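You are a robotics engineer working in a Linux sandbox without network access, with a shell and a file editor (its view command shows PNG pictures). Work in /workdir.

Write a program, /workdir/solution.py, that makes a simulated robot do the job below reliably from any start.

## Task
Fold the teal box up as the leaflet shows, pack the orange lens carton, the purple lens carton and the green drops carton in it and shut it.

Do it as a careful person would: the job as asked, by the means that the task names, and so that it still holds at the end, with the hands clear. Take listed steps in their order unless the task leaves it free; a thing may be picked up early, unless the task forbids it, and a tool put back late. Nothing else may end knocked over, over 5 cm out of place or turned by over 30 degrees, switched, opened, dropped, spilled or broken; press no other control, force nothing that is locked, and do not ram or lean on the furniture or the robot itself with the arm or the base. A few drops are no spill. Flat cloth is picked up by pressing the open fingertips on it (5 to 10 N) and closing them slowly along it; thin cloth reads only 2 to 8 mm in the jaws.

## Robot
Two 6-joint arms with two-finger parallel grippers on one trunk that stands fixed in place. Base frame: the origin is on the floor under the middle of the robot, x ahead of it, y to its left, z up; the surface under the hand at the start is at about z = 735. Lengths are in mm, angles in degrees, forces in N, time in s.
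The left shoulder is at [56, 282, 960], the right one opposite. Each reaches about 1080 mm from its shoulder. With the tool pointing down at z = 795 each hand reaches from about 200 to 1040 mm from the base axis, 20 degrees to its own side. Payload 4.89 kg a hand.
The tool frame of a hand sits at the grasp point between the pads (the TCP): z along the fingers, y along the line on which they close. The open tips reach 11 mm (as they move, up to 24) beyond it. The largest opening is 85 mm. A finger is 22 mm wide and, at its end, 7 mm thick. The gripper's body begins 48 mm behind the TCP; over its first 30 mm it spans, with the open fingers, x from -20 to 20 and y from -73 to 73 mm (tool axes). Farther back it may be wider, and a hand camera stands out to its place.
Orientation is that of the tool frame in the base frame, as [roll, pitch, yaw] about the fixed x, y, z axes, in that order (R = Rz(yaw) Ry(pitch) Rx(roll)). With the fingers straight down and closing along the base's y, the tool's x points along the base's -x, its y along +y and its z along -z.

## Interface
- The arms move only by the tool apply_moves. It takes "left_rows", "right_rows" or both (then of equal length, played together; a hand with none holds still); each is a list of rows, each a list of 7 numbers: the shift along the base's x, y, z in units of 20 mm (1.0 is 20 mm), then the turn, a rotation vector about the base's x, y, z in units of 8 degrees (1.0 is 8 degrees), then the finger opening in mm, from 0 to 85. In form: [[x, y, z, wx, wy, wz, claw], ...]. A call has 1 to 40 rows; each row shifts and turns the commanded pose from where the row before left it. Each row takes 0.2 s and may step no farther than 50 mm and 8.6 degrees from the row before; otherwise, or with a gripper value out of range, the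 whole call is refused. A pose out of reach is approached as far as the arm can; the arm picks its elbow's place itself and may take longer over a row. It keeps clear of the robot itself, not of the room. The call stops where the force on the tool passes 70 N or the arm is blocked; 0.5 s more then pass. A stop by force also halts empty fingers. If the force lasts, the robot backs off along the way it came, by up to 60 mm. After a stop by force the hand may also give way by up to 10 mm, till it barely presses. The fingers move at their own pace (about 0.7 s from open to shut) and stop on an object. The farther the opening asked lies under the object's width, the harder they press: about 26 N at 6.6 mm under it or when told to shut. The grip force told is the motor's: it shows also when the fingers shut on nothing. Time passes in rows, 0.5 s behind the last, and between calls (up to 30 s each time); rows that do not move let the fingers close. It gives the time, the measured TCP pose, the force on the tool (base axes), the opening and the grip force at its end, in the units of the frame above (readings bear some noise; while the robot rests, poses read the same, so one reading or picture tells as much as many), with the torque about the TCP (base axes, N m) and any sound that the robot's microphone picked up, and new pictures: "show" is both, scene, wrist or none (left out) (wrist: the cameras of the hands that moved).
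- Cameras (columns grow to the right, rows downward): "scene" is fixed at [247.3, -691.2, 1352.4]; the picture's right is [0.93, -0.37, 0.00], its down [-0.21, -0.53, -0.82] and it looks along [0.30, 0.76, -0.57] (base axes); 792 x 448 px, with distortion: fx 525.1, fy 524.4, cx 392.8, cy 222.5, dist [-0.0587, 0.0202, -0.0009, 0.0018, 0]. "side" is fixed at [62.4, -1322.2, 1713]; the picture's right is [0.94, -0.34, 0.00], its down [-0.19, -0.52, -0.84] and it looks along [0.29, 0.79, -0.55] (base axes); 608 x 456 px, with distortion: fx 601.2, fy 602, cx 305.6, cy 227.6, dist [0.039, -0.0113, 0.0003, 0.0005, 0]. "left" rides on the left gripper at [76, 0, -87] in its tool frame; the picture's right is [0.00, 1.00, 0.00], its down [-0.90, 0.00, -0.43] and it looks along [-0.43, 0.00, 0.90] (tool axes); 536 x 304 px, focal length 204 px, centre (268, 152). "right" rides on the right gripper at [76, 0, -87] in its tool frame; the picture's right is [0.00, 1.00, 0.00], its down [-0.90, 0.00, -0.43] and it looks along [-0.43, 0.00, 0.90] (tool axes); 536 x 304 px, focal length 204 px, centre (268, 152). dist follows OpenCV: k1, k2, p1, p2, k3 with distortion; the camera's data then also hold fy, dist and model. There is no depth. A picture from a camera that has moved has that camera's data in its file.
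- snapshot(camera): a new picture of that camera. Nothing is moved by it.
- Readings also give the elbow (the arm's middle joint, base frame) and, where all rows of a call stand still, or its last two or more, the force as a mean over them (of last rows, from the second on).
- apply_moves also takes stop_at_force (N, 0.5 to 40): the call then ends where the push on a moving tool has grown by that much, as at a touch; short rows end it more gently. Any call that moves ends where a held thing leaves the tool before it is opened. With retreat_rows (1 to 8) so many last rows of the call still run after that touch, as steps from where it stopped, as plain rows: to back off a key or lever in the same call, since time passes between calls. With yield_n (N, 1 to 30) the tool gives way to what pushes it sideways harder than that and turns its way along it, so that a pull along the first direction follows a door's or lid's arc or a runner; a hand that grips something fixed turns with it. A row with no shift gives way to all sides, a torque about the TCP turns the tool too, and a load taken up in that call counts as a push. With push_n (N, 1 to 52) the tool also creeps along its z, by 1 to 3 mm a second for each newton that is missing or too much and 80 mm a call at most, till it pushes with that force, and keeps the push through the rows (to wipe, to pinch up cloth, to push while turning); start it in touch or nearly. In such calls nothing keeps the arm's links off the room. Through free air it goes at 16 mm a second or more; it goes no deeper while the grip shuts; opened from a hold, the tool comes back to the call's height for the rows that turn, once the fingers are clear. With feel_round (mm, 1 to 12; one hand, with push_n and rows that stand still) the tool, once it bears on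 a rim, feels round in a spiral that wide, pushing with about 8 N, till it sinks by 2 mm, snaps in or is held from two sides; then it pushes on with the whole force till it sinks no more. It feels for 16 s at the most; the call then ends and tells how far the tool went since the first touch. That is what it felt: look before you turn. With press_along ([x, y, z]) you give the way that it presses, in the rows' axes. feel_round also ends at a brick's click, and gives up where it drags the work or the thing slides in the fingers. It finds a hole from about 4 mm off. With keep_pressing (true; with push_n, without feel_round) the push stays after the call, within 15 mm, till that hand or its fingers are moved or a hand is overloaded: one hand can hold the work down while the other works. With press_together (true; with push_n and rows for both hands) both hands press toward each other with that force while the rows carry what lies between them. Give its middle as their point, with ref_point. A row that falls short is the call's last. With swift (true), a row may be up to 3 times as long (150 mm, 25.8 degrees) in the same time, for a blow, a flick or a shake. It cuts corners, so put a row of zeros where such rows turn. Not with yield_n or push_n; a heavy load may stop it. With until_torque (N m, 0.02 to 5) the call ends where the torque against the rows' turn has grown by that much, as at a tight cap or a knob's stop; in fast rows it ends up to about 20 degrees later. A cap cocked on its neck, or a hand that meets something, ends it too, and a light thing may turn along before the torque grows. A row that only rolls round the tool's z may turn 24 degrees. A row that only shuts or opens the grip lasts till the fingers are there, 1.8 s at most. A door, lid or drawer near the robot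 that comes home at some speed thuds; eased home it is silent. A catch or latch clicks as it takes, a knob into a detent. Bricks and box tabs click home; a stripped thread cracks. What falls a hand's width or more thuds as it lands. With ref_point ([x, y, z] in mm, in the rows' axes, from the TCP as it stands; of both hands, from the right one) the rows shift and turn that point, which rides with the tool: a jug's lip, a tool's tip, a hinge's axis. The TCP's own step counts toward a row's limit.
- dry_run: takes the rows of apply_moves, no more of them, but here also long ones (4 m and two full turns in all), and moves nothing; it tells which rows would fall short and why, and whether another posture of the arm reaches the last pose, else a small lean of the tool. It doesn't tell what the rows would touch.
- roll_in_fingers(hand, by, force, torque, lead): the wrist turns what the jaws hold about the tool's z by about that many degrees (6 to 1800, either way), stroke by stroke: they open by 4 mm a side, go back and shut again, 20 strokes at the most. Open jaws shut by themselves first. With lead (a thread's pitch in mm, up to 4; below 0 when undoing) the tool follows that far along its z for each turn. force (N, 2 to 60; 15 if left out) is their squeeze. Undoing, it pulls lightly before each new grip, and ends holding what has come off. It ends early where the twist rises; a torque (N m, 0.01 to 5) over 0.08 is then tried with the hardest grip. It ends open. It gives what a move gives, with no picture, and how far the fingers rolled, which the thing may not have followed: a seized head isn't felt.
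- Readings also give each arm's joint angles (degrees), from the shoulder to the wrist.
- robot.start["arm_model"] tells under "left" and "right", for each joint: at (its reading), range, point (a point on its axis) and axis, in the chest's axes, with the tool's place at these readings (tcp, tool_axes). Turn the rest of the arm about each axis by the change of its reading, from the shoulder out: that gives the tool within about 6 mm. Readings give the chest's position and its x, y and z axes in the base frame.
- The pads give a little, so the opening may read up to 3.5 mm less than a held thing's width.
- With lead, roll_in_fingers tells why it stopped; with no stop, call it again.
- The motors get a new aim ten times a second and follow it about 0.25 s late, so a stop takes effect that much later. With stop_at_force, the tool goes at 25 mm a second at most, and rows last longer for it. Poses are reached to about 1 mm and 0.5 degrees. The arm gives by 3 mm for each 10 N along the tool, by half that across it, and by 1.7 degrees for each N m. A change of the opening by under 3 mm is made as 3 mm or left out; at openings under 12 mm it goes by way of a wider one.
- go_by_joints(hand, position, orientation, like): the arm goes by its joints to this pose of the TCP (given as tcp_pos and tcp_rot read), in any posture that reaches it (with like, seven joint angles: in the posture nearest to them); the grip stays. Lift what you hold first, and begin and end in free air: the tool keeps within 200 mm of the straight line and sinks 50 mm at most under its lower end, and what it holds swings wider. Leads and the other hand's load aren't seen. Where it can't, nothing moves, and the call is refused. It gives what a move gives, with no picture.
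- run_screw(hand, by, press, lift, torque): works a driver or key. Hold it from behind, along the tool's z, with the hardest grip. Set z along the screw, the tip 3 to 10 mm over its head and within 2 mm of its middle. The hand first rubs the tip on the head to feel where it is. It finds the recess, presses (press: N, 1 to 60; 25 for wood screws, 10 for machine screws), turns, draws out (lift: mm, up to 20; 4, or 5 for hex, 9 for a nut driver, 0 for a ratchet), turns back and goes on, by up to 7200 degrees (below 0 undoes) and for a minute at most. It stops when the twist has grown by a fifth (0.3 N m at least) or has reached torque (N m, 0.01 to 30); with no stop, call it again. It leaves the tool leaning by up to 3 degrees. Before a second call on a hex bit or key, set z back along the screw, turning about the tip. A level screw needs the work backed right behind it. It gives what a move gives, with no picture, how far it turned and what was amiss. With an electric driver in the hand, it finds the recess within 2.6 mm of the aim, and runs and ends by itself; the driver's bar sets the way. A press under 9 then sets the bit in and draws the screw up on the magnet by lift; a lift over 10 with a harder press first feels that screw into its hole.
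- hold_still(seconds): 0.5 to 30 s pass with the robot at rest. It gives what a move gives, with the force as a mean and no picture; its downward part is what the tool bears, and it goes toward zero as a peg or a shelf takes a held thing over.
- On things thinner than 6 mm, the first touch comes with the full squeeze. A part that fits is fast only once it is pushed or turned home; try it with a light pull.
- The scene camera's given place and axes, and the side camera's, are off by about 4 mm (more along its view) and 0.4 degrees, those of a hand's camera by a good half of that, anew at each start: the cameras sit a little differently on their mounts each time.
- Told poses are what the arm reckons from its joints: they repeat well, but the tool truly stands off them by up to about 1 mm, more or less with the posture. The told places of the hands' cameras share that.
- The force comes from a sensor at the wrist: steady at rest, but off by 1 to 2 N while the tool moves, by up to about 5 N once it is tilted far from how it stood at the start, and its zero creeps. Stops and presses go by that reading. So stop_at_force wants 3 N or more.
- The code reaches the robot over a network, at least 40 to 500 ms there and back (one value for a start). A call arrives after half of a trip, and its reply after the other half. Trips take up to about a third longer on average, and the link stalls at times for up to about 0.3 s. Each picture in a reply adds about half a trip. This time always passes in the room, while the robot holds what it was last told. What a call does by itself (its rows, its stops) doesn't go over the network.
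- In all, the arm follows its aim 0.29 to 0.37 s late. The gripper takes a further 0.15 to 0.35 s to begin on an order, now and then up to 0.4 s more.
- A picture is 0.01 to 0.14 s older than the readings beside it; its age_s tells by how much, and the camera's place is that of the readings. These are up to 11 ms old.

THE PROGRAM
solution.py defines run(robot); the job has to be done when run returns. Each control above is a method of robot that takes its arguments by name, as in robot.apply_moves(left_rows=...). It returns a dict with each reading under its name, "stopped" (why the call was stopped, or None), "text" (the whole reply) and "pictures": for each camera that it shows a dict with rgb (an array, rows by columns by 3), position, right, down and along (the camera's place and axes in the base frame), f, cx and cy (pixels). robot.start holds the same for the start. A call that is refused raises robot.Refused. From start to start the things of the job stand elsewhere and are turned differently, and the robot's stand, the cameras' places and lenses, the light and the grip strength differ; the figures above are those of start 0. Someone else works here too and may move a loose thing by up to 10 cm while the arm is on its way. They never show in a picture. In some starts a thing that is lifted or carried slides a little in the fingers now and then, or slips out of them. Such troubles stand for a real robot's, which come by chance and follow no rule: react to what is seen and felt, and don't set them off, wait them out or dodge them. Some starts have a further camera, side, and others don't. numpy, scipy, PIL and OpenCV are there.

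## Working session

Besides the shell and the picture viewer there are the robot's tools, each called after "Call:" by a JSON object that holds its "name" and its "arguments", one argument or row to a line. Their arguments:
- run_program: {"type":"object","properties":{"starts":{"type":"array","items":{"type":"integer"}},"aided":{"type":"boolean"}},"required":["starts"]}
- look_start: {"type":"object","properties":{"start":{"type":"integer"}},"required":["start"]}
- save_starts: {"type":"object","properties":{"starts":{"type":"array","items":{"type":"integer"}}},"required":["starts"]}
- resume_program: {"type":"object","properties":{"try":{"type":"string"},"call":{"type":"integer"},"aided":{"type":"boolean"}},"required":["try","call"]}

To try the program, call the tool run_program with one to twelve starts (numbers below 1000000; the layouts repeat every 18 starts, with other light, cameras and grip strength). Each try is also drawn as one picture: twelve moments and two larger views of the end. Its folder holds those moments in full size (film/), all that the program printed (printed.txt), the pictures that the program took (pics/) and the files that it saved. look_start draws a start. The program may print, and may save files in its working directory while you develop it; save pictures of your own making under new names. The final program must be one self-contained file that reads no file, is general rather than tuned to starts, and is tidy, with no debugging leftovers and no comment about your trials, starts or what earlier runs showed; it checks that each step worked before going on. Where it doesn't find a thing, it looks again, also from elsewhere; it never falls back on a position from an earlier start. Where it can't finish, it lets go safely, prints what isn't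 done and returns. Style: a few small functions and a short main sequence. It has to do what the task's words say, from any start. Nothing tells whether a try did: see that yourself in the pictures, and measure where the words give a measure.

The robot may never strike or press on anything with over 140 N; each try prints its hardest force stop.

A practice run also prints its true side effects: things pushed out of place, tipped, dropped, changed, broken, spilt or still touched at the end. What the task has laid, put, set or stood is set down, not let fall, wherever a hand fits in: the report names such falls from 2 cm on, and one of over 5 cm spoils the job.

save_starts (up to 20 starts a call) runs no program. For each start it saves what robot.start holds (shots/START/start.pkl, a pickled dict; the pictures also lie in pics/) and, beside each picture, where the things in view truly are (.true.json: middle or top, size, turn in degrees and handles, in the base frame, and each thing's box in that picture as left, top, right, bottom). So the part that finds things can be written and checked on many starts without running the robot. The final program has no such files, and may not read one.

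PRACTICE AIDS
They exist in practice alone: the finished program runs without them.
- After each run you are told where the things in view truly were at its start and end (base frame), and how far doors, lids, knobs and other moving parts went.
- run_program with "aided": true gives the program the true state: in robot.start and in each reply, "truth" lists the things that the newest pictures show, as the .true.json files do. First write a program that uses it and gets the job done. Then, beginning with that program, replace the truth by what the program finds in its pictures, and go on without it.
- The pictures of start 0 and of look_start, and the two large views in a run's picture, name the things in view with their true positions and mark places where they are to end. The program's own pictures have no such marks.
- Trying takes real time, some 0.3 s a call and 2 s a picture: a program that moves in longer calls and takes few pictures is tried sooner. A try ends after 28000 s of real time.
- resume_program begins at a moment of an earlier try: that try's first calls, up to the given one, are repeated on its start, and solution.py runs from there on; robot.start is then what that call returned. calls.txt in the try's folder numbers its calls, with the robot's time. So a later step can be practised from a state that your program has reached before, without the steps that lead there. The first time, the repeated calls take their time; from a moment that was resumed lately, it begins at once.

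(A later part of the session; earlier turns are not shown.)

```bash
cd /workdir; cat src/f_fold.py; cat harness.py build.py
```

```text
# ---------------------------------------------------------------- folding

def secure(rig, holder, point, axes, force, v):
    """Pin the box with one hand, then find it afresh with the other from over v."""
    worker = rig.back if holder is rig.front else rig.front
    worker.travel(eye(rig.box, at(0, v, 250), np.sign(v) * V))
    pin(rig, holder, point, axes, force)
    expected = rig.box
    locate(rig, worker, v)
    if not close_to(rig.box, expected, 8, 3):
        raise Failed("the box has moved")


def check(rig, hand, v, hinge, least):
    locate(rig, hand, v, hinge)
    if rig.angles[hinge] < least:
        raise Failed(f"it sprang back to {rig.angles[hinge]:.0f} degrees")


def lift_edge(rig, hand, name, along, length, camera, top):
    """Push a pad against a panel's edge so that it grips, and lift the panel by it."""
    _, hinge, out, _ = PANELS[name]
    axes = lean(out, 5, camera)

    def pad(radius, angle, z=0.0):
        return rig.tips(hinge + along + radius * (cos(angle) * out + sin(angle) * Z) + (z - HALF) * Z, axes, 50, out)

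    hand.travel(pad(length + 8, 0, 6))
    z = hand.touch(pad(length + 8, 0, -5), 3, 1) - 5
    radius, stride = length - 4, 170 / length
    hand.move([pad(radius, 0, z)], step=4)
    if rig.angles.get(name, 0) < 8:
        inward = dict(push_n=11, press_along=(turn(Z, rig.box[2]) @ -out).tolist())
        hand.move([pad(radius, 0, z)] * 4 + [pad(radius, a, z) for a in np.arange(stride, 18, stride)], **inward)
    hand.move([pad(radius - 1.5, a, z) for a in np.linspace(20, top, int(top / stride / 2))])
    hand.sync()


def fold_over(rig, hand, name, along, length, camera, top, force=None):
    """Lift a flat panel and hold it down far past upright, so that it springs back to its place."""
    _, hinge, out, _ = PANELS[name]
    radius, tilted = length - 12, lean(camera, 20, camera)

    def corner(angle):
        point = hinge + along + radius * (cos(angle) * out + sin(angle) * Z) + HALF * (sin(angle) * out - cos(angle) * Z)
        return rig.tips(point - 11 * tilted[:, 0] + 10 * camera, tilted, 14, out)

    lift_edge(rig, hand, name, along, length, camera, 84)
    hand.move([rig.tips(hinge + along + r * out + (radius + z) * Z, lean(out, 5, camera), 50, out)
               for r, z in ((-1, 3), (-5, 0))], step=4)
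    hand.move([corner(100)] * 4 + [corner(a) for a in np.linspace(100, top, 9)], step=8)
    if force:
        hand.press(force, turn(Z, rig.box[2]) @ (cos(top) * Z - sin(top) * out), 8)
    else:
        rig.wait(6)
    hand.pressing = False
    hand.move([corner(a) for a in np.linspace(top, 100, 5)], step=20)
    hand.move([hand.shifted(turn(Z, rig.box[2]) @ (12 * out + 8 * Z)), hand.shifted(turn(Z, rig.box[2]) @ (12 * out + 70 * Z))], step=20)
    hand.sync()


def fold_side(rig, s):
    secure(rig, rig.back, at(-30 * s, 0, 2.6), lean(V, 40, rig.near), 40, -180)
    fold_over(rig, rig.front, ("side", s), -15 * V, 52.5, -V, 137, force=11)
    check(rig, rig.front, -180, ("side", s), 80)


def swing_ear(rig, hand, s, e):
    """Grip an ear from above, swing it far into the box and back to square."""
    def grip(angle, opening, z=24, outward=0):
        way = at(-s * sin(angle), e * cos(angle))
        return rig.tips(at(s * (76.5 + outward), e * 79.3, z) + 44 * way, tool(-Z, -s * rig.near[0] * way), opening)

    for start in (0, 40, 80):
        hand.travel(grip(start, 36, 65, 4))
        if hand.touch(grip(start, 36, 24, 4), 5, 10) < 4:
            hand.move([grip(start, 0, 24, 2)] * 2 + [grip(start, 0)] * 3)
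            if 1.5 < hand.read("opening") < 6:
                break
        hand.move([grip(start, 20, 24)] * 3 + [grip(start, 20, 70)])
    else:
        raise Failed("the ear was not found")
    hand.move([grip(a, 0) for a in np.linspace(start, 151, 22)])
    rig.wait(5)
    hand.move([grip(a, 0) for a in np.linspace(151, 90, 9)])
    held = hand.read("opening") > 1.5
    hand.move([grip(90, 20)] * 3 + [grip(90, 20, 80)])
    if not held:
        raise Failed("the ear slipped")
    rig.angles["ear", s, e] = 89


def fold_ears(rig, e):
    if e < 0:
        secure(rig, rig.back, at(0, 110, 2.6), lean(V, 40, rig.near), 20, -180)
    else:
        secure(rig, rig.front, at(0, -78.7, 56), lean(-V, 30, rig.near), 25, 270)
    for s in (1, -1):
        if ("ear", s, e) not in rig.angles:
            swing_ear(rig, rig.front if e < 0 else rig.back, s, e)


def lift_front(rig):
    secure(rig, rig.back, at(0, 50, 2.6), lean(V, 45, rig.near), 38, -180)
    lift_edge(rig, rig.front, "front", 0 * U, 110.3, rig.near, 70)
    rig.front.move([rig.tips(at(0, v, z), lean(-V, 5, rig.near), 50, -V) for v, z in ((-152, 95), (-200, 90))], step=20)
    check(rig, rig.front, -210, "front", 25)


def roll_front(rig):
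    """Raise the front wall, roll its inner half over the ears, and press its tabs into the floor."""
    def pad(v, z, degrees=20, opening=49, side=V):
        return rig.tips(at(0, v, z), lean(-V, degrees, rig.near), opening, side)

    def tuck(angle):
        v, degrees = -75.5 + 38 * cos(angle) + HALF * sin(angle), 20 - angle / 3
        return pad(v, 54.8 - 38 * sin(angle) + HALF * cos(angle), degrees, (v + 83.8) / cos(degrees))

    hand = rig.front
    if not rig.back.pressing:
        secure(rig, rig.back, at(0, 50, 2.6), lean(V, 45, rig.near), 38, -180)
    if "inner" in rig.angles:
        hand.travel(pad(-135, 35, 20, 85, -V))
        hand.move([pad(-83.5, 40, 20, 85, -V)], step=8)
    else:
        hand.travel(pad(-215, 22))
        hand.move([pad(-92 - 110 * cos(a), max(22, 110 * sin(a) - 17)) for a in range(20, 91, 7)], step=12)
        hand.move([pad(-82 + a / 14 + 38 * sin(a) - 10 * cos(a), 54.8 + 38 * cos(a) + 2 * sin(a))
                   for a in range(10, 81, 10)], step=5)
    rig.angles.update(front=52, top=54, inner=52)
    hand.move([tuck(0)] * 4 + [tuck(a) for a in range(5, 61, 5)], step=4)
    hand.move([pad(-83.3, z, 0, 28, -V) for z in (20, 5, 7)], step=3)
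    hand.move([pad(-83.3, 7.5, 0, opening, -V) for opening in (22, 17, 13) for _ in range(3)])
    hand.move([pad(-78.7, 8, 0, 0)] * 6)
    hand.move([pad(-78.7, 8, 0, 24)] * 3 + [pad(-78.7, 70, 0, 24)], step=20)
    sprung, rig.angles = rig.angles, {**rig.angles, "front": 90, "top": 90, "inner": 90, ("side", 1): 90, ("side", -1): 90}
    try:
        pin(rig, hand, at(0, -78.7, 56), tool(-Z, -V), 25)
    finally:
        view = hand.look(eye(rig.box, at(0, -180, 250), -V))
        rig.angles = likeliest(view, [rig.angles, sprung], rig.box)
    if rig.angles is sprung:
        raise Failed("its tabs did not catch")


def fold_wing(rig, s):
    secure(rig, rig.front, at(-30 * s, 215, 2.6), lean(-V, 40, rig.near), 40, 350)
    fold_over(rig, rig.back, ("wing", s), 230 * V, 44.2, V, 163)
    check(rig, rig.back, 350, ("wing", s), 85)


def fold_flap(rig):
    """The flap is only half folded: its spring against the front wall is what keeps the lid shut."""
    secure(rig, rig.front, at(0, 180, 2.6), lean(-V, 40, rig.near), 40, 370)
    fold_over(rig, rig.back, "flap", 0 * U, 44, rig.near, 101)
    check(rig, rig.back, 370, "flap", 45)


def raise_back(rig):
    """Take the lid by a wing and raise the back wall with it."""
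    def grip(angle, opening, away=0):
        axes = turn(U, angle) @ lean(V, 50, -V)
        return rig.tips(at(72.3, 81, HALF) + turn(U, angle) @ at(0, 140, 20) - away * axes[:, 2], axes, opening)

    hand, start = rig.back, rig.angles.get("back", 0)
    secure(rig, rig.front, at(-10, -20, 2.6), lean(-V, 20, -V), 25, 350)
    hand.travel(grip(start, 36, 110))
    hand.move([grip(start, 36)], step=15)
    if not 1.5 < hand.grip(0) < 6:
        raise Failed("the wing was not found")
    hand.move([grip(a, 0) for a in np.linspace(start, 88, 21)])
    rig.wait(5)
    hand.move([grip(a, 0) for a in np.linspace(88, 40, 7)])
    hand.move([grip(40, 30)] * 3 + [grip(40, 30, 90)])
    rig.angles["back"] = 40
    hand.rest()
    check(rig, rig.front, -130, "back", 28)


# ---------------------------------------------------------------- packing and shutting

def packed(rig, carton):
    """Look into the box: does the carton lie flat in its place?"""
    pose, match = find_carton(rig.front.look(eye(rig.box, at(0, -30, 230), -V, 12)), carton, 2 * HALF)
    if match < 0.55:
        rig.withdraw()
        survey(rig)
        return False
    rig.cartons[carton] = pose
    u, v, yaw = relative(pose, rig.box)
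    return abs(u - carton.slot) < 6 and abs(v - carton.entry[1]) < 5 and abs(wrap(yaw - carton.entry[2], 180)) < 6


def pack(rig, carton):
    u, v, yaw = carton.entry
    rig.back.rest()
    locate(rig, rig.front, -130)
    goal = np.r_[placed(at(u, v), rig.box)[:2], rig.box[2] + yaw]
    hand = pick(rig, carton, goal)
    carry(rig, hand, carton, goal, 2 * HALF)
    if carton.slot != u:
        behind, axes = carton.size[1] / 2 + 7, tool(-Z, -V)
        hand.travel(rig.tips(at(u + behind + 10, v, 40), axes))
        hand.move([rig.tips(at(x, v, z), axes) for x, z in
                   ((u + behind + 10, 10), (carton.slot + behind, 10), (carton.slot + behind + 4, 10),
                    (carton.slot + behind + 4, 70))], step=6)
    rig.back.rest()
    if not packed(rig, carton):
        raise Failed("it does not lie in its place")


def shut(rig):
    """Push the lid over from behind, tuck its flap in with the other hand and press it home."""
    front, back, slanted = rig.front, rig.back, lean(-V, 50, rig.near)

    def on_lid(wall, lid, degrees, radius, opening=0):
        along, outward = at(0, cos(wall + lid), sin(wall + lid)), at(0, sin(wall + lid), -cos(wall + lid))
        axes = lean(V, degrees, rig.near)
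        across = axes[:, 1] * np.sign(axes[:, 1] @ V)
        point = at(0, 81 + WALL * cos(wall), HALF + WALL * sin(wall)) + radius * along
        return rig.tips(point + (HALF + 2 * abs(across @ outward)) * outward + 2 * across, axes, opening, -V)

    def lowered(gap):
        return on_lid(90, 90 - gap, 27, 74 / cos(gap), 85)

    def on_flap(gap, flap, radius=30, clear=0):
        along, outward = at(0, -cos(flap - gap), -sin(flap - gap)), at(0, -sin(flap - gap), cos(flap - gap))
        point = at(0, 81 - 153.5 * cos(gap), 54.8 + 153.5 * sin(gap)) + radius * along
        return rig.tips(point + (HALF + clear + 4 * abs(slanted[:, 1] @ outward)) * outward, slanted)

    locate(rig, front, -130)
    pin(rig, front, at(0, -77, 56), slanted, 25)
    back.travel(rig.tips(at(0, 320, 65), lean(V, 60, rig.near)))
    back.move([on_lid(wall, 0, 60, 130) for wall in (22, *range(24, 91, 6))], step=20)
    back.move([on_lid(90, 62 * t, 60 - 33 * t, 130 - 50 * t) for t in np.linspace(0, 1, 16)], step=20)
    back.move([on_lid(90, 62, 27, 80, opening) for opening in (*np.linspace(13, 85, 12), 85, 85)])
    front.lift_off()
    front.move([rig.tips(at(0, v, z), slanted) for v, z in ((-125, 72), (-125, 95))], step=15)
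    back.move([lowered(gap) for gap in (26, 24, 22, 21)])
    front.move([on_flap(21, 59, 30, 10)] + [on_flap(21, flap) for flap in np.linspace(55, 115, 13)], step=10)
    gaps = np.linspace(20, 11, 7)
    rig.move({back: [lowered(gap) for gap in gaps], front: [on_flap(gap, 97 + gap * 0.85, 9 + gap) for gap in gaps]})
    front.move([front.shifted(turn(Z, rig.box[2]) @ at(0, -40, 15))], step=8)
    back.move([lowered(gap) for gap in np.linspace(10, -1, 8)])
    back.move([back.shifted(turn(Z, rig.box[2]) @ at(0, 30, 100))], step=20)
    rig.angles.update(back=88, lid=92, flap=87)
    front.rest()
    locate(rig, back, 250, "lid")
    if rig.angles["back"] + rig.angles["lid"] < 176:
        raise Failed("the lid did not stay shut")


# ---------------------------------------------------------------- the job

STEPS = [("make room for the box", make_room),
         ("fold up one side", fold_side, 1), ("fold up the other side", fold_side, -1),
         ("fold in the front ears", fold_ears, -1),
         ("lift the front wall", lift_front), ("roll the front wall over", roll_front),
         ("fold in the back ears", fold_ears, 1),
         ("fold one wing of the lid", fold_wing, 1), ("fold the other wing of the lid", fold_wing, -1),
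         ("fold the lid's flap", fold_flap), ("raise the back wall", raise_back),
         *[(f"pack the {carton.name}", pack, carton) for carton in CARTONS],
         ("shut the lid", shut)]


def attempt(rig, what, step, *arguments):
    """Do a step, again if its own check fails. Returns whether it worked in the end."""
    for _ in range(5):
        try:
            step(rig, *arguments)
            return True
        except (Failed, rig.robot.Refused) as trouble:
            print(f"Could not {what}: {trouble}")
            rig.withdraw()
    return False


def run(robot):
    rig = Rig(robot)
    for number, step in enumerate(STEPS):
        if not attempt(rig, *step):
            print("Not done:", ", ".join(what for what, *_ in STEPS[number:]))
            return
    rig.withdraw()
    print("The box is folded, packed and shut.")


# ================================================================ DEV HARNESS
import pickle, sys, time, traceback
np.set_printoptions(suppress=True, precision=1, linewidth=200)
_LOG = open('log.txt', 'w')
def log(*a): _LOG.write(' '.join(map(str, a)) + '\n'); _LOG.flush()
_NAMES = {'right side': ('side', 1), 'left side': ('side', -1), 'front wall': 'front', 'wall top': 'top', 'inner wall': 'inner',
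          'back wall': 'back', 'lid': 'lid', 'lid flap': 'flap', 'right lid wing': ('wing', 1), 'left lid wing': ('wing', -1)}
_PIV = {'right side': (76.5, 0), 'left side': (-76.5, 0), 'back wall': (0, 81), 'front wall': (0, -82)}
class _Spy:
    def __init__(s, robot, n=0):
        s._r = robot; s.start = robot.start; s.Refused = robot.Refused; s.n = n; s.rig = None; s.T = {}; s.pics = []
    def _who(s):
        f = sys._getframe(2); out = []
        while f and f.f_code.co_name not in ('attempt', 'run'):
            if f.f_code.co_name not in ('move', '<listcomp>', 'spy', 'wait'): out.append(f'{f.f_code.co_name}:{f.f_lineno}')
            f = f.f_back
        return '<'.join([o.split(':')[0] for o in out[:1] if len(out) > 1 and o.split(':')[0] in ('travel', 'touch', 'grip', 'press', 'lift_off', 'look')] + [o for o in out if o.split(':')[0] not in ('travel', 'touch', 'grip', 'press', 'lift_off', 'look')][:1])
    def _hand(s, r, h):
        box = s.rig.box if s.rig.box is not None else BASE
        R = Rotation.from_euler('xyz', r[h + '_tcp_rot'], degrees=True).as_matrix(); B = turn(Z, box[2])
        p = np.array(r[h + '_tcp_pos']) + R[:, 2] * finger_length(r[h + '_opening'])
        return f"{h[0]}{(p - [*box[:2], TABLE]) @ B} F{np.array(r[h + '_wrist_force']) @ B} g{r[h + '_opening']:.1f}{'/%.0f' % r[h + '_grasp_force'] if r[h + '_grasp_force'] > 3 else ''} e{np.linalg.norm(np.array(r[h + '_tcp_pos']) - s.rig.hands[h].aim.place):.1f}"
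    def truth(s, r):
        T = {t['name'].replace('teal box ', ''): t for t in r.get('truth', [])}; s.T = T
        if not T: return ''
        ab = lambda n: ''.join(w[0] for w in n.split()).upper() if n != 'lid' else 'LID'
        b = T.get('teal box')
        return (f"{b['centre']} {b['yaw']} " if b else '') + ' '.join(f"{ab(n)}={t['now']:.0f}" for n, t in sorted(T.items()) if 'now' in t and abs(t['now']) > 1.5) + ' ' + ' '.join(f"{n[0]}{[round(x) for x in t['centre']]}{t['yaw']:.0f}" for n, t in T.items() if 'carton' in n and 'goal' not in n)
    def apply_moves(s, **k):
        who = s._who(); r = s._r.apply_moves(**k); s.n += 1
        extra = [l[:150] for l in r['text'].split('\n') if l and not l.startswith(('left_', 'right_', 'chest', 't:', 'left joints', 'right joints', 'stops so far', 'stopped')) and 'picture' not in l]
        why = r['stopped'] or ''
        why = 'TOUCH' if 'as was asked' in why else 'LEFT' if 'held thing left' in why else why[:200]
        log(s.n, f"t{r['t']:.0f}", who, ' | '.join(s._hand(r, h) for h in ('left', 'right') if h + '_rows' in k), why, *extra)
        return r
    def hold_still(s, **k):
        r = s._r.hold_still(**k); s.n += 1; log(s.n, 'wait', ' | '.join(s._hand(r, h) for h in ('left', 'right'))); return r
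    def snapshot(s, **k):
        r = s._r.snapshot(**k); s.n += 1; log(s.n, 'SNAP', k['camera'], s.truth(r)); return r
def _spy(name, show):
    f = globals()[name]
    def spy(*a, **k):
        t = time.process_time(); out = f(*a, **k); log('     ', name, show(out, a, k), f'{time.process_time() - t:.1f}s'); return out
    globals()[name] = spy
_spy('fit_box', lambda o, a, k: f"{o[0]} q{o[3]:.2f} " + ' '.join(f'{n}={o[1][n]:.1f}' for n in (a[3] if len(a) > 3 else ())) + (f' mount {o[2]}' if k.get('calibrate') else ''))
_spy('choose_workplace', lambda o, a, k: o)
_spy('choose_parking', lambda o, a, k: o)
_fc = find_carton
def find_carton(view, carton, *a, **k):
    o = _fc(view, carton, *a, **k)
    if view.place[2] < TABLE + 400: log('      carton', carton.name[0], o[0], f'{o[1]:.2f}')
    return o
_KEEP = ('box', 'workplace', 'room', 'near', 'angles')
def _save(rig, number):
    S = {k: getattr(rig, k) for k in _KEEP}
    S.update(cartons={c.name: p for c, p in rig.cartons.items()}, roles=rig.front and (rig.front.name, rig.back.name), number=number,
             hands={n: (h.mount, h.pressing, tuple(h.aim)) for n, h in rig.hands.items()})
    pickle.dump(S, open(f'state{rig.robot.n}.pkl', 'wb'))
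def _load(rig, path):
    S = pickle.load(open(path, 'rb'))
    for k in _KEEP: setattr(rig, k, S[k])
    rig.cartons = {c: S['cartons'][c.name] for c in CARTONS if c.name in S['cartons']}
    if S['roles']: rig.front, rig.back = (rig.hands[n] for n in S['roles'])
    for n, (m, p, a) in S['hands'].items(): rig.hands[n].mount, rig.hands[n].pressing, rig.hands[n].aim = m, p, Pose(*a)
    return S['number']
def run(robot):
    spy = _Spy(robot, int(RESUME.split('state')[-1][:-4]) if RESUME else 0); rig = spy.rig = Rig(spy)
    globals()['print'] = lambda *a: (log('###', *a), sys.stdout.write(' '.join(map(str, a))[:160] + '\n'))
    first = _load(rig, RESUME) if RESUME else 0
    try:
        for number, step in enumerate(STEPS):
            if first <= number < UNTIL:
                _save(rig, number); log('=====', number, step[0], 'state', spy.n)
                if not attempt(rig, *step): print('Not done:', step[0]); return
        _save(rig, min(UNTIL, len(STEPS))); log('===== end', spy.n)
        if UNTIL >= len(STEPS): rig.withdraw(); spy.snapshot(camera='scene'); print('done')
    except Exception:
        log(traceback.format_exc()); print('EXCEPTION', traceback.format_exc()[-150:])
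import sys,glob
src=''.join(open(f).read() for f in sorted(glob.glob('/workdir/src/*.py')))
a=dict(x.split('=') for x in sys.argv[1:] if '=' in x)
if 'dev' in sys.argv:
    src+=open('/workdir/harness.py').read()+f"\nRESUME={('/workdir/'+glob.glob('runs/'+a['resume'].split(':')[0]+'*')[0]+'/state'+a['resume'].split(':')[1]+'.pkl') if 'resume' in a else None!r}\nUNTIL={a.get('until',99)}\n"
    if 'extra' in a: src+=open(a['extra']).read()
compile(src,'solution.py','exec')
open('/workdir/solution.py','w').write(src); print(len(src.split('\n')),'lines')
```

```bash
cd /workdir; ls runs | tail -8; ls runs/036_start2* runs/036_start17*; python3 build.py dev resume=036_start2:191; tail -5 solution.py; cat last.sh
```

```text
034_start17
034_start2
034_start4
035_start17
035_start2
035_start4
036_start17
036_start2
runs/036_start17:
calls.txt
film
film.png
log.txt
pics
printed.txt
solution.py
state0.pkl
state100.pkl
state118.pkl
state137.pkl

runs/036_start2:
calls.txt
film
film.png
log.txt
pics
printed.txt
solution.py
state0.pkl
state154.pkl
state172.pkl
state191.pkl
1083 lines
    except Exception:
        log(traceback.format_exc()); print('EXCEPTION', traceback.format_exc()[-150:])

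RESUME='/workdir/runs/036_start2/state191.pkl'
UNTIL=99
d=$(ls -d runs/*/ | sort | tail -1); echo $d $(tail -1 $d/calls.txt); cat $d/log.txt | tail -${1:-100} | cut -c1-290; ls $d/pics/*.png | xargs -n1 basename | tr '\n' ' '
```

Call:
{"name": "resume_program", "arguments": {
  "try": "036_start2",
  "call": 191,
  "aided": true
}}

```text
start 2: the program ran to its end; ended at 902 s after 164 calls; force stops 4, the hardest at 70 N; side effects: none; picture: runs/037_start2/film.png
truly, at the start (base frame, mm): teal box middle [452.0, 145.0, 736.0], turned 1.0 degrees; orange lens carton middle [559.0, -322.0, 744.0], turned 42.0 degrees; teal box inside top [452.0, 146.0, 738.0], turned 1.0 degrees; purple lens carton middle [389.0, -286.0, 744.0], turned -69.0 degrees; green drops carton middle [567.0, -116.0, 744.0], turned -111.0 degrees; teal box right side middle [556.0, 146.0, 736.0], turned to -0.0 degrees (shut 90.0, open 0.0); teal box right back ear middle [554.0, 253.0, 736.0], turned to 0.0 degrees (shut 90.0, open 0.0); teal box back wall middle [451.0, 253.0, 736.0], turned to -0.0 degrees (shut 90.0, open 0.0); teal box right front ear middle [557.0, 38.0, 736.0], turned to -0.0 degrees (shut 90.0, open 0.0); teal box right lid wing middle [543.0, 360.0, 736.0], turned to 0.0 degrees (shut 90.0, open 0.0); box leaflet middle [813.0, 43.0, 868.0], turned -85.0 degrees; teal box front wall middle [454.0, 36.0, 736.0], turned to -0.0 degrees (shut 90.0, open 0.0); teal box lid middle [450.0, 356.0, 736.0], turned to 0.0 degrees (shut 90.0, open 0.0); teal box wall top middle [454.0, 6.0, 736.0], turned to -0.0 degrees (shut 90.0, open 0.0); teal box left side middle [349.0, 144.0, 736.0], turned to -0.0 degrees (shut 90.0, open 0.0);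 teal box left back ear middle [348.0, 251.0, 736.0], turned to 0.0 degrees (shut 90.0, open 0.0)
truly, at the end (base frame, mm): teal box middle [470.0, -50.0, 736.0], turned -2.0 degrees; orange lens carton middle [545.0, -391.0, 744.0], turned 90.0 degrees; teal box inside top [470.0, -48.0, 738.0], turned -2.0 degrees; purple lens carton middle [401.0, -396.0, 744.0], turned 90.0 degrees; green drops carton middle [735.0, -270.0, 744.0], turned -90.0 degrees; teal box lid flap middle [478.0, 259.0, 737.0], turned to 0.5 degrees (shut 90.0, open 0.0); teal box wall top middle [467.0, -165.0, 782.0], turned to 32.4 degrees (shut 90.0, open 0.0); teal box inner wall middle [467.0, -141.0, 796.0], turned to 72.0 degrees (shut 90.0, open 0.0)
truly, parts that move: teal box right side turns from 90 (shut) to 0 (open) degrees: -0 at the start, -0 to 144.4 on the way, 85.1 at the end; teal box right back ear turns from 90 (shut) to 0 (open) degrees: 0 at the start, -22.2 to 0.3 on the way, -5.3 at the end; teal box back wall turns from 90 (shut) to 0 (open) degrees: -0 at the start, -0.1 to 0.9 on the way, 0.1 at the end; teal box right front ear turns from 90 (shut) to 0 (open) degrees: -0 at the start, -22.2 to 150.8 on the way, 88.1 at the end; teal box right lid wing turns from 90 (shut) to 0 (open) degrees: 0 at the start, 0 to 0.8 on the way, 0.5 at the end; teal box front wall turns from 90 (shut) to 0 (open) degrees: -0 at the start, -0.1 to 91 on the way, 51.8 at the end; teal box lid turns from 90 (shut) to 0 (open) degrees: 0 at the start, -1.1 to 0.2 on the way, -0.2 at the end; teal box wall top turns from 90 (shut) to 0 (open) degrees: -0 at the start, -0 to 63.7 on the way, 32.4 at the end
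Could not lift the front wall: it sprang back to 1 degrees
Could not roll the front wall over: its tabs did not catch
Could not roll the front wall over: its tabs did not catch
Could not roll the front wall over: its tabs did not catch
Could not roll the front wall over: stopped in row 7 (left hand): the force on the tool passed its limit at 70 N (the readings are from after the stop); the com
Could not roll the front wall over: the box has moved
Not done: roll the front wall over
```

```bash
cd /workdir; cat runs/037_start2/log.txt | cut -c1-240 | head -150
```

```text
===== 3 fold in the front ears state 191
192 t464 travel<secure:720 r[   0.  -104.1  151.8] F[-0.3  0.6  0.6] g84.8 e0.6 
193 t465 lift_off<pin:618 l[27.7 -0.6 19.3] F[ 1.7 -0.1 -1. ] g0.0/26 e16.6 
194 t468 travel<pin:618 l[  0.1 110.7  70.4] F[ 0.8  0.8 -0.3] g0.0/26 e0.8 
195 t471 touch<pin:619 l[  0.2 110.1   6.1] F[ 1.7 -0.3 -0.1] g0.0/26 e9.5 TOUCH
196 t473 press<pin:621 l[  0.2 110.3   5.3] F[-2.  -1.7 21.4] g0.0/26 e1.1 
197 t475 travel<locate:593 r[   0.7 -103.8  151.5] F[-0.4  0.7  0.9] g84.8 e1.2 
198 SNAP right [467.0, -21.0, 736.0] 0.0 LBE=-2 LFE=-2 LS=83 RBE=-8 RFE=-8 RS=85 o[545, -391, 744]90 p[401, -396, 744]90 g[735, -270, 744]-90
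      fit_box [466.3 -19.9   0.2] q0.83  1.3s
199 t478 travel<swing_ear:789 r[  80.7 -123.2   65.9] F[0.3 0.4 0.8] g36.0 e0.9 
200 t480 touch<swing_ear:790 r[  80.5 -123.    23.3] F[0.1 0.8 0.8] g36.0 e0.8 
201 t482 swing_ear:791 r[  77.1 -123.1   23.9] F[ 1.9 -1.3  1.4] g2.7/30 e0.6 
202 t487 swing_ear:797 r[ 55.4 -40.1  23.9] F[-0.4  3.8  0.4] g3.2/30 e0.9 
203 wait l[  1.4 110.3   5.3] F[-0.8 -2.7 21.2] g0.0/27 e1.1 | r[ 55.4 -40.2  23.9] F[0.1 3.4 0.3] g3.2/30 e0.8
204 t495 swing_ear:799 r[ 32.4 -79.1  23.9] F[-0.3  1.2  0.9] g2.7/29 e0.4 
205 t497 swing_ear:801 r[ 32.6 -78.8  79.8] F[0.  0.6 0.8] g20.1 e0.6 
206 t502 travel<swing_ear:789 r[ -80.8 -123.5   65.1] F[-0.1  0.6  0.8] g36.0 e0.4 
207 t504 touch<swing_ear:790 r[ -80.5 -123.4   23.7] F[0.4 1.3 1. ] g36.0 e0.4 
208 t506 swing_ear:791 r[ -76.8 -123.7   23.6] F[-1.1 -0.4  1.6] g3.2/29 e0.6 
209 t511 swing_ear:797 r[-54.7 -40.   23.8] F[0.3 4.4 0.4] g2.7/30 e1.0 
210 wait l[  1.6 109.9   5.3] F[-0.  -1.5 20.8] g0.0/26 e1.1 | r[-54.6 -40.1  23.8] F[1.2 4.6 0.4] g2.7/30 e0.9
211 t519 swing_ear:799 r[-31.3 -79.4  23.8] F[2.3 0.3 1.5] g3.2/29 e1.2 
212 t521 swing_ear:801 r[-32.2 -79.3  80.4] F[-0.3  0.6  0.2] g20.1 e0.4 
===== 4 lift the front wall state 212
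213 t525 travel<secure:720 r[   0.4 -104.1  153. ] F[-0.2  0.8  0.3] g85.2 e0.5 
214 t526 lift_off<pin:618 l[  0.9 109.5  29.1] F[ 0.5 -0.3 -0.9] g0.0/27 e7.1 
215 t529 travel<pin:618 l[ 0.4 50.1 70.2] F[ 1.2 -0.3 -1. ] g0.0/26 e0.5 
216 t532 touch<pin:619 l[-0.7 50.4  6.5] F[ 1.3 -0.7 -0.7] g0.0/26 e9.9 TOUCH
217 t534 press<pin:621 l[-0.6 50.4  6.3] F[-4.9 -1.2 37.3] g0.0/26 e0.6 
218 t536 travel<locate:593 r[   0.3 -104.   153.1] F[-0.1  0.2  1. ] g85.2 e0.6 
219 SNAP right [467.0, -21.0, 736.0] 0.0 LBE=-2 LFE=88 LS=84 RBE=-8 RFE=88 RS=85 o[545, -391, 744]90 p[401, -396, 744]90 g[735, -270, 744]-90
      fit_box [466.6 -20.3   0.1] q0.94  1.7s
220 t542 travel<lift_edge:742 r[  -0.3 -175.6    7.7] F[-0.4  0.9  1. ] g50.3 e0.6 
221 t544 touch<lift_edge:743 r[  -0.3 -175.4    3.2] F[-0.3  1.2  0.9] g50.3 e6.0 TOUCH
222 t546 lift_edge:745 r[   0.5 -166.5    2.9] F[ 1.3 -8.4  0.9] g51.7/4 e2.9 
223 t549 lift_edge:748 r[   0.6 -159.3   34.2] F[-0.1 -5.7  1.5] g51.2/4 e0.8 
224 t554 lift_edge:749 r[  0.4 -91.9 100.9] F[-0.5  0.6  1. ] g50.3 e1.4 
225 t556 lift_front:820 r[  -0.1 -175.3   92.6] F[0.3 1.3 1.1] g50.3 e0.5 
226 t560 travel<locate:593 r[  -0.  -133.7  152.8] F[-0.3  0.4  0.4] g85.2 e0.4 
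227 SNAP right [468.0, -20.0, 736.0] 0.0 IW=-2 LBE=-2 LFE=88 LS=84 RBE=-8 RFE=88 RS=85 WT=2 o[545, -391, 744]90 p[401, -396, 744]90 g[735, -270, 744]-90
      fit_box [467.2 -19.8  -0.1] q0.94 front=0.9 1.4s
### Could not lift the front wall: it sprang back to 1 degrees
228 t563 grip<withdraw:550 r[  -0.2 -134.1  152.8] F[-0.5  0.4  0.6] g85.2 e0.0 
229 t565 withdraw:551 r[   0.2 -134.8  212.8] F[0.2 0.9 0.9] g85.2 e0.5 
230 t570 travel<rest:489 r[ -26.  -505.2  260. ] F[0.1 0.8 0.8] g85.2 e0.2 
231 t571 lift_off<withdraw:545 l[-1.7 50.3 22.4] F[ 1.2 -0.8 -0.7] g0.0/27 e14.0 
232 t573 grip<withdraw:550 l[-1.6 50.1 22.3] F[ 0.8 -0.7 -0.6] g6.0 e0.1 
233 t574 withdraw:551 l[-1.9 92.5 65.1] F[ 0.8  0.4 -0.8] g6.0 e0.4 
234 t578 travel<rest:489 l[-28.3 545.  259.7] F[-0.4  0.2 -0.7] g85.2 e0.4 
235 t584 travel<secure:720 r[   0.5 -104.5  152.3] F[-0.3  0.5  1.1] g85.2 e0.7 
236 t588 travel<pin:618 l[-0.7 49.5 70.3] F[ 1.2  0.4 -0.6] g0.0/29 e0.9 
237 t591 touch<pin:619 l[ 0.1 50.5  6.5] F[ 1.4 -0.7 -0.6] g0.0/28 e9.8 TOUCH
238 t593 press<pin:621 l[ 0.1 50.6  6.3] F[-5.  -1.  39.5] g0.0/28 e0.6 
239 t595 travel<locate:593 r[  -0.7 -104.6  153.2] F[0.2 0.6 1.2] g85.2 e1.1 
240 SNAP right [468.0, -20.0, 736.0] 0.0 LBE=-2 LFE=88 LS=84 RBE=-8 RFE=88 RS=85 WT=2 o[545, -391, 744]90 p[401, -396, 744]90 g[735, -270, 744]-90
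      fit_box [467.7 -19.6  -0.1] q0.93  1.8s
241 t602 travel<lift_edge:742 r[  -1.  -174.8    8.6] F[-0.2  0.9  1. ] g50.3 e1.1 
242 t604 touch<lift_edge:743 r[  -0.4 -174.7    3.2] F[-0.1  0.9  1.1] g50.3 e6.0 TOUCH
243 t605 lift_edge:745 r[   0.5 -166.6    3.1] F[ 1.  -9.2  0.9] g51.7/5 e3.0 
244 t609 lift_edge:748 r[   0.5 -159.    34.6] F[-0.7 -5.3  2.1] g51.2/4 e0.6 
245 t614 lift_edge:749 r[  0.8 -92.2 101.8] F[-1.1 -2.1  3. ] g50.8 e1.2 
246 t616 lift_front:820 r[  -0.7 -174.1   90.8] F[-0.2  1.9  1.2] g50.3 e1.9 
247 t620 travel<locate:593 r[  -1.2 -132.9  151.3] F[-0.   0.5  0.7] g85.2 e2.1 
248 SNAP right [469.0, -19.0, 736.0] 0.0 FW=22 LBE=-2 LFE=88 LS=84 RBE=-8 RFE=88 RS=85 WT=7 o[545, -391, 744]90 p[401, -396, 744]90 g[735, -270, 744]-90
      fit_box [468.2 -18.   -0.2] q0.93 front=25.3 2.1s
===== 5 roll the front wall over state 248
249 t627 travel<roll_front:840 r[  -0.3 -238.    13.2] F[-0.9  1.6  1.2] g49.1 e0.6 
250 t632 roll_front:841 r[  -0.2 -114.8   85. ] F[-0.3  0.2  1. ] g49.1 e0.5 
251 t636 roll_front:842 r[ -0.4 -64.2  56.6] F[ 0.5 -0.3  4.1] g50.3 e1.5 
252 t640 roll_front:845 r[  0.1 -70.2  29.1] F[-2.3 -3.3 16.2] g29.9/5 e6.4 
253 t642 roll_front:846 r[ -0.2 -70.3  10.8] F[ 1.9 -0.9  1.4] g28.4 e3.9 LEFT
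254 t644 roll_front:846 r[  0.2 -70.2   7.1] F[ 0.2 -3.6  3.5] g28.7/3 e0.9 
255 t646 roll_front:847 r[  0.  -77.2   7.1] F[ 0.3 -4.1  1.2] g13.9/5 e0.5 
256 t648 roll_front:848 r[ -0.  -79.6   7. ] F[ 0.  -4.6  1.6] g9.2/34 e1.0 
257 t650 roll_front:849 r[  0.  -90.5  70.2] F[-0.5 -0.2  1.5] g24.0 e0.2 
258 t654 travel<pin:618 r[ -0.2 -78.3  70.6] F[-0.4 -0.1  1.4] g0.0/25 e0.7 
259 t656 touch<pin:619 r[  0.6 -78.5  62.7] F[ 0.2 -0.1  1.4] g0.0/25 e12.7 TOUCH
260 t657 press<pin:621 r[  0.5 -77.9  56.5] F[-6.4 -0.1 26.3] g0.0/25 e6.2 
261 t659 lift_off<roll_front:854 r[ -0.  -79.   76.4] F[-0.2  0.3  0.4] g0.0/27 e16.3 
262 t660 travel<roll_front:854 r[   0.  -104.1  152.9] F[-0.   0.5  1.5] g84.8 e0.5 
263 SNAP right [469.0, -20.0, 736.0] 0.0 FW=46 IW=68 LBE=-2 LFE=88 LS=84 RBE=-8 RFE=88 RS=85 WT=32 o[545, -391, 744]90 p[401, -396, 744]90 g[735, -270, 744]-90
### Could not roll the front wall over: its tabs did not catch
264 t662 grip<withdraw:550 r[   0.  -104.1  152.9] F[0.1 0.6 1.1] g84.8 e0.0 
265 t664 withdraw:551 r[   0.8 -103.6  213.7] F[-0.3  0.4  1.3] g84.8 e1.1 
266 t670 travel<rest:489 r[ -25.5 -507.2  261.3] F[0.7 0.9 0.9] g84.8 e1.5 
267 t671 lift_off<withdraw:545 l[-0.5 48.6 22. ] F[ 1.9 -1.2 -1.5] g0.0/29 e14.4 
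268 t672 grip<withdraw:550 l[-0.5 48.4 21.9] F[ 2.2 -0.9 -1.5] g6.0 e0.1 
269 t674 withdraw:551 l[-1.  91.1 64.5] F[ 2.  -0.3 -0.7] g6.0 e0.6 
270 t678 travel<rest:489 l[-30.2 543.  261.1] F[ 0.1 -0.3 -0.3] g85.2 e1.0 
271 t684 travel<secure:720 r[  -0.1 -103.9  152.2] F[0.3 0.2 1.1] g84.8 e0.3 
272 t688 travel<pin:618 l[ 0.6 51.2 70.7] F[ 1.1  0.1 -0.9] g0.0/28 e1.5 
273 t691 touch<pin:619 l[-0.5 49.6  6.5] F[ 1.1 -0.4  0.5] g0.0/28 e9.8 TOUCH
274 t693 press<pin:621 l[-0.4 49.7  6.2] F[-4.7  0.3 37.9] g0.0/28 e0.6 
275 t695 travel<locate:593 r[  -0.1 -103.   152.6] F[-0.4  0.3  1. ] g84.8 e1.0 
276 SNAP right [469.0, -20.0, 736.0] 0.0 FW=46 IW=68 LBE=-2 LFE=88 LS=84 RBE=-8 RFE=88 RS=85 WT=32 o[545, -391, 744]90 p[401, -396, 744]90 g[735, -270, 744]-90
      fit_box [469.  -25.7  -0.4] q0.77  1.9s
277 t702 travel<roll_front:837 r[ -0.8 -94.8  50.1] F[-1.   1.7  2.2] g84.8 e1.0 
278 t704 roll_front:838 r[  1.3 -44.2  54.6] F[-0.2 -1.   2.3] g85.2 e1.4 
279 t708 roll_front:845 r[  1.3 -69.6  22.9] F[0.9 2.4 1.5] g29.2 e1.3 
280 t711 roll_front:846 r[  1.1 -69.3   6.7] F[ 0.4  2.7 -0.3] g29.2 e1.1 
281 t713 roll_front:847 r[  1.2 -75.5   6.8] F[-0.1  6.6 -1.6] g13.6 e1.9 
282 t715 roll_front:848 r[  1.4 -74.3   6.6] F[ 1.7 15.1  0.9] g9.2/36 e4.6 
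283 t717 roll_front:849 r[  0.8 -91.3  70. ] F[0.6 0.4 0.8] g24.0 e1.0 
284 t721 travel<pin:618 r[  1.3 -78.9  70.5] F[0.4 0.  2.1] g0.0/25 e1.3 
285 t722 touch<pin:619 r[  0.3 -78.6  62.2] F[0.3 0.3 1.6] g0.0/25 e12.2 TOUCH
286 t724 press<pin:621 r[  0.4 -78.   56.8] F[-6.6 -0.6 25.6] g0.0/25 e5.4 
287 t726 lift_off<roll_front:854 r[ -0.  -79.2  76.8] F[0.3 0.  1.2] g0.0/26 e15.4 
288 t727 travel<roll_front:854 r[   0.6 -103.6  153.3] F[0.1 0.  1.3] g85.2 e1.0 
289 SNAP right [470.0, -26.0, 736.0] -1.0 FW=48 IW=71 LBE=-3 LFE=88 LS=84 RBE=-7 RFE=88 RS=85 WT=32 o[545, -391, 744]90 p[401, -396, 744]90 g[735, -270, 744]-90
### Could not roll the front wall over: its tabs did not catch
290 t729 grip<withdraw:550 r[   0.6 -103.6  153.3] F[-0.1  0.3  1.5] g85.2 e0.0 
291 t730 withdraw:551 r[  -0.1 -103.3  212.9] F[-0.1  0.3  1. ] g85.2 e0.7 
292 t736 travel<rest:489 r[ -26.4 -499.8  259.1] F[0.2 0.8 1.4] g85.2 e1.3 
293 t737 lift_off<withdraw:545 l[-1.8 57.2 22. ] F[ 1.1 -0.5 -1.5] g0.0/28 e14.4 
294 t739 grip<withdraw:550 l[-1.8 57.1 21.9] F[ 1.2 -0.1 -1.6] g6.0 e0.1 
295 t740 withdraw:551 l[-0.9 99.5 64.4] F[ 0.9 -0.7 -1.2] g6.0 e0.7 
296 t744 travel<rest:489 l[-31.5 550.9 260.2] F[-0.1 -0.3 -0.4] g85.2 e1.2 
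297 t750 travel<secure:720 r[   0.  -103.1  152.5] F[0.1 0.2 1.5] g85.2 e0.9 
298 t754 travel<pin:618 l[-0.3 49.2 71.4] F[ 1.6  0.  -1. ] g0.0/21 e1.6 
299 t757 touch<pin:619 l[ 0.4 49.4  6.2] F[ 2.1 -1.2  0.1] g0.0/20 e9.7 TOUCH
300 t759 press<pin:621 l[ 0.4 49.5  6. ] F[-5.1  0.8 38.9] g0.0/20 e0.6 
301 t761 travel<locate:593 r[  -0.2 -103.9  153.4] F[0.1 0.2 1.1] g85.2 e0.8 
302 SNAP right [470.0, -25.0, 736.0] -1.0 FW=48 IW=71 LBE=-3 LFE=88 LS=84 RBE=-7 RFE=88 RS=85 WT=32 o[545, -391, 744]90 p[401, -396, 744]90 g[735, -270, 744]-90
      fit_box [469.5 -29.9  -1. ] q0.79  1.9s
303 t768 travel<roll_front:837 r[ -0.2 -95.7  48.9] F[-0.6  1.5  1.5] g85.2 e1.0 
304 t770 roll_front:838 r[  0.4 -44.5  54.9] F[-0.1 -0.9  2.1] g85.2 e1.0 
305 t775 roll_front:845 r[  0.3 -69.4  23.4] F[0.5 1.9 3.1] g28.4 e0.9 
306 t777 roll_front:846 r[  0.1 -69.1   6.5] F[ 0.1  2.5 -0.1] g28.4 e0.6 
307 t779 roll_front:847 r[  0.2 -75.9   7.2] F[ 0.2  5.3 -1.7] g13.9 e0.8 
308 t781 roll_front:848 r[  0.  -75.3   7.7] F[-0.1 14.8  0.9] g9.2/35 e3.3 
309 t783 roll_front:849 r[  0.1 -91.4  70.6] F[-0.1 -0.2  1.6] g23.6 e0.9 
310 t787 travel<pin:618 r[  0.1 -79.1  71.1] F[-0.1 -0.1  1.4] g0.0/28 e1.1 
311 t789 touch<pin:619 r[ -0.  -78.4  62.6] F[-0.   0.4  1.8] g0.0/29 e12.6 TOUCH
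312 t790 press<pin:621 r[ -0.  -77.9  56.5] F[-5.9 -0.3 23.8] g0.0/25 e6.1 
313 t792 lift_off<roll_front:854 r[ -0.5 -79.   78.1] F[-0.1  0.3  0.9] g0.0/28 e14.5 
314 t794 travel<roll_front:854 r[   0.1 -103.9  152.2] F[-0.   0.4  1.4] g85.2 e0.4 
315 SNAP right [471.0, -30.0, 736.0] -1.0 FW=48 IW=72 LBE=-3 LFE=88 LS=84 RBE=-6 RFE=88 RS=85 WT=32 o[545, -391, 744]90 p[401, -396, 744]90 g[735, -270, 744]-90
### Could not roll the front wall over: its tabs did not catch
316 t795 grip<withdraw:550 r[   0.1 -103.9  152.2] F[0.  0.  1.4] g85.2 e0.0 
317 t797 withdraw:551 r[   0.2 -103.9  212. ] F[-0.4  0.2  1. ] g85.2 e0.4 
318 t802 travel<rest:489 r[ -20.7 -495.   260.2] F[0.1 0.2 1.3] g85.2 e0.6 
319 t803 lift_off<withdraw:545 l[-1.2 54.4 21.8] F[ 0.9 -0.8 -1. ] g0.0/20 e14.5 
320 t805 grip<withdraw:550 l[-1.2 54.2 21.6] F[ 0.9 -0.8 -1.3] g6.0 e0.0 
321 t806 withdraw:551 l[-1.1 96.5 64.5] F[ 1.2 -0.4 -1.2] g6.0 e0.7 
322 t811 travel<rest:489 l[-38.5 553.8 260.7] F[ 0.7  0.2 -0.7] g85.2 e0.9 
323 t816 travel<secure:720 r[   0.3 -104.3  151.7] F[-0.3  0.3  1.5] g85.2 e1.0 
324 t820 travel<pin:618 l[ 0.7 50.6 69.6] F[ 1.7 -0.4 -1. ] g0.0/28 e1.0 
325 t824 touch<pin:619 l[ 0.5 49.8  6.3] F[ 1.7 -0.9  0.1] g0.0/28 e9.7 TOUCH
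326 t826 press<pin:621 l[ 0.5 49.9  6.1] F[-4.7 -0.4 37.8] g0.0/28 e0.6 
327 t827 travel<locate:593 r[  -0.9 -104.3  152.4] F[ 0.2 -0.1  1.4] g85.2 e1.1 
```

View /workdir/runs/037_start2/film.png

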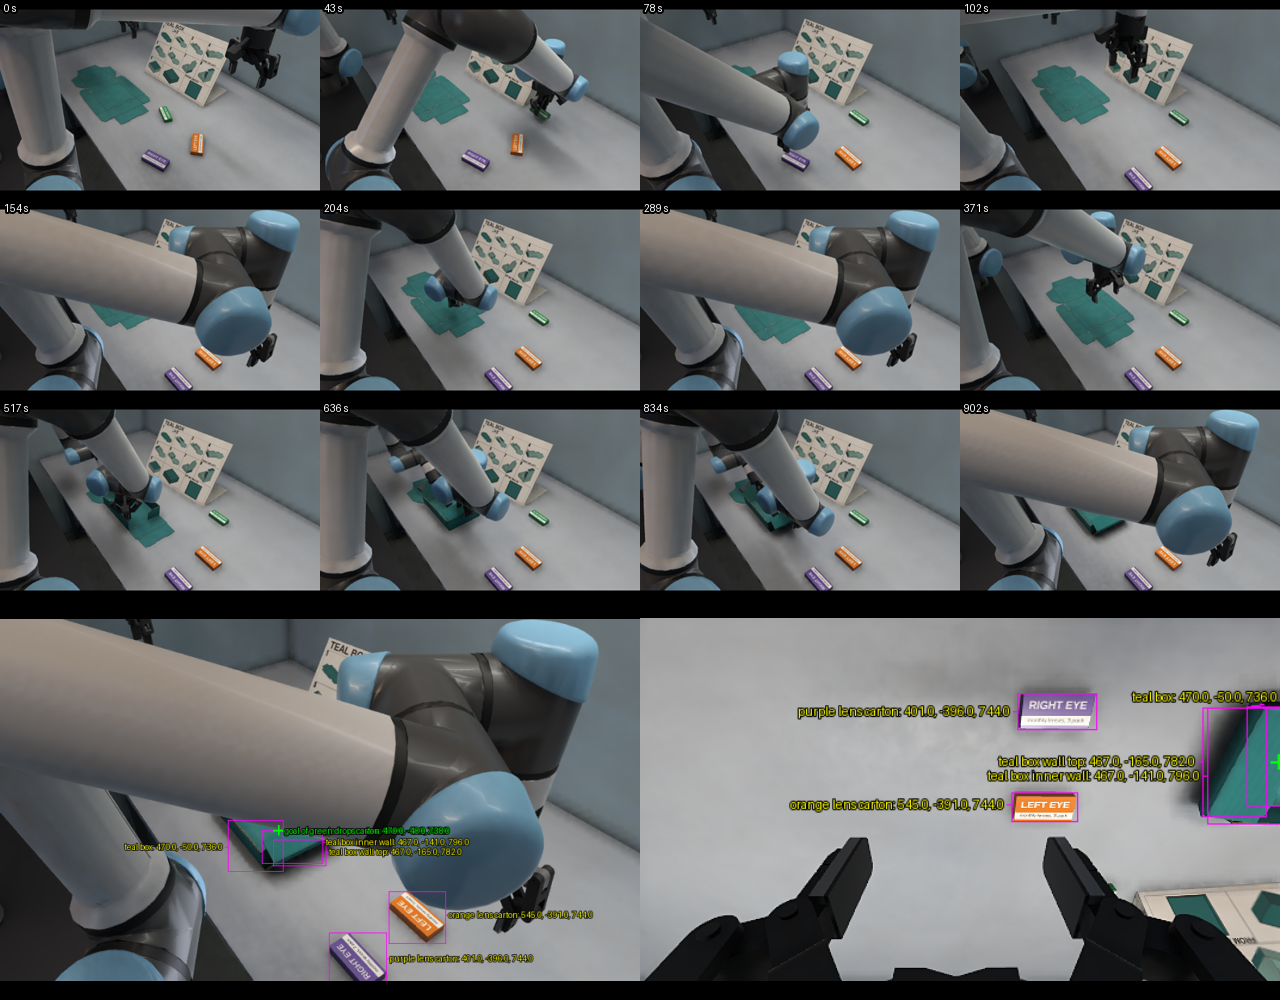

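```bash
cd /workdir; grep -n "def " dev.py dev2.py dev3.py | cut -c1-150; grep -l -i "click" runs/*/log.txt runs/*/printed.txt 2>/dev/null
```

```text
dev.py:6:def log(*a): print(*a,file=LOG,flush=True)
dev.py:7:def unit(v): v=np.array(v,float); return v/np.linalg.norm(v)
dev.py:8:def frame(z,x):
dev.py:11:def rot(ax,deg): return Rot.from_rotvec(unit(ax)*np.radians(deg)).as_matrix()
dev.py:12:def reach(g): return 24.0-57.15*(1-np.cos(np.arcsin((g/2-5.6)/57.15)))
dev.py:13:def cs(a): a=np.radians(a); return np.cos(a),np.sin(a)
dev.py:15:    def __init__(s, robot):
dev.py:19:    def meas(s,h): return np.array(s.r[h+'_tcp_pos'],float),Rot.from_euler('xyz',s.r[h+'_tcp_rot'],degrees=True).as_matrix()
dev.py:20:    def sync(s,h): s.p[h],s.R[h]=s.meas(h)
dev.py:21:    def setbox(s,c,yaw): s.O=np.array([c[0],c[1],735.]);s.B=rot([0,0,1],yaw)
dev.py:22:    def pose(s,pt,R,g=0,off=(0,0,0)):
dev.py:25:    def tip(s,h):
dev.py:27:    def F(s,h): return s.B.T@np.array(s.r[h+'_wrist_force'])
dev.py:28:    def rows(s,h,poses,step,turn):
dev.py:35:    def go(s,left=None,right=None,step=40,turn=8,tag='',**kw):
dev.py:54:    def rel(s,h,d,g=None): return (s.p[h]+s.B@np.array(d,float),s.R[h],s.g[h] if g is None else g)
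dev.py:55:    def look(s,cam='scene',tag=''):
dev.py:62:    def ang(s,*names):
dev2.py:4:def locate(A,cam='scene'):
dev2.py:13:def lean(d,deg,cam):
dev2.py:15:def go(A,h,p,**kw): return A.go(**{h:p},**kw)
dev2.py:16:def hold(A,h,pt,R,n=30,via=90):
dev2.py:20:def up(A,h,z=100):
dev2.py:22:def release(A,h,z=30):
dev2.py:24:def wait(A,t):
dev2.py:26:def lift(A,h,hinge,out,L,R,N=15,top=55,show='none',da=1.5,breaks=()):
dev2.py:46:def arc(P,a0,a1,r,da=10,t=1.3):
dev2.py:49:def padlift(A,h,hinge,out,L,cam,N=15,top=55,g=60,al=5,da=2,breaks=(),show='none'):
dev3.py:2:def tipz(A,h,off):
dev3.py:4:def edge_lift(A,h,hinge,out,L,cam,N=9,top=56,g=50,al=5,da=3.5,shrink=0):
dev3.py:8:    def P(r,z,g=g,Q=R,x=0,d=0*U): return A.pose(hinge+d+r*out+z*Z,Q,g,(x,sg*g/2,0))
dev3.py:26:def side(A,s,t=0,top=133):
dev3.py:39:def ear(A,h,s,e,phi=150,t=5,sig=84):
dev3.py:43:    def P(a,r=36,z=z,clear=0):
dev3.py:55:def ear(A,h,s,e,phi=148,t=5,r=44,z=24):
dev3.py:57:    def P(a,g,z=z,du=0):
dev3.py:66:def front(A,h,dbg='scene'):
dev3.py:68:    def T(pv,pz,lam,g):
dev3.py:73:    def roll(psi):
dev3.py:77:    def down(phi):
dev3.py:83:def overfold(A,h,hinge,out,L,away,top,t=6,r=None):
dev3.py:97:def raise_lid(A,h,s=1):
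dev3.py:98:    def W(b,g,back=0):
dev3.py:107:def shut(A,hf,hb,dbg='scene'):
dev3.py:111:    def C(b,c,lam,r=130,g=0):
dev3.py:122:    def Pf(a,th,r=30,clear=0):
runs/028_start2/log.txt
```

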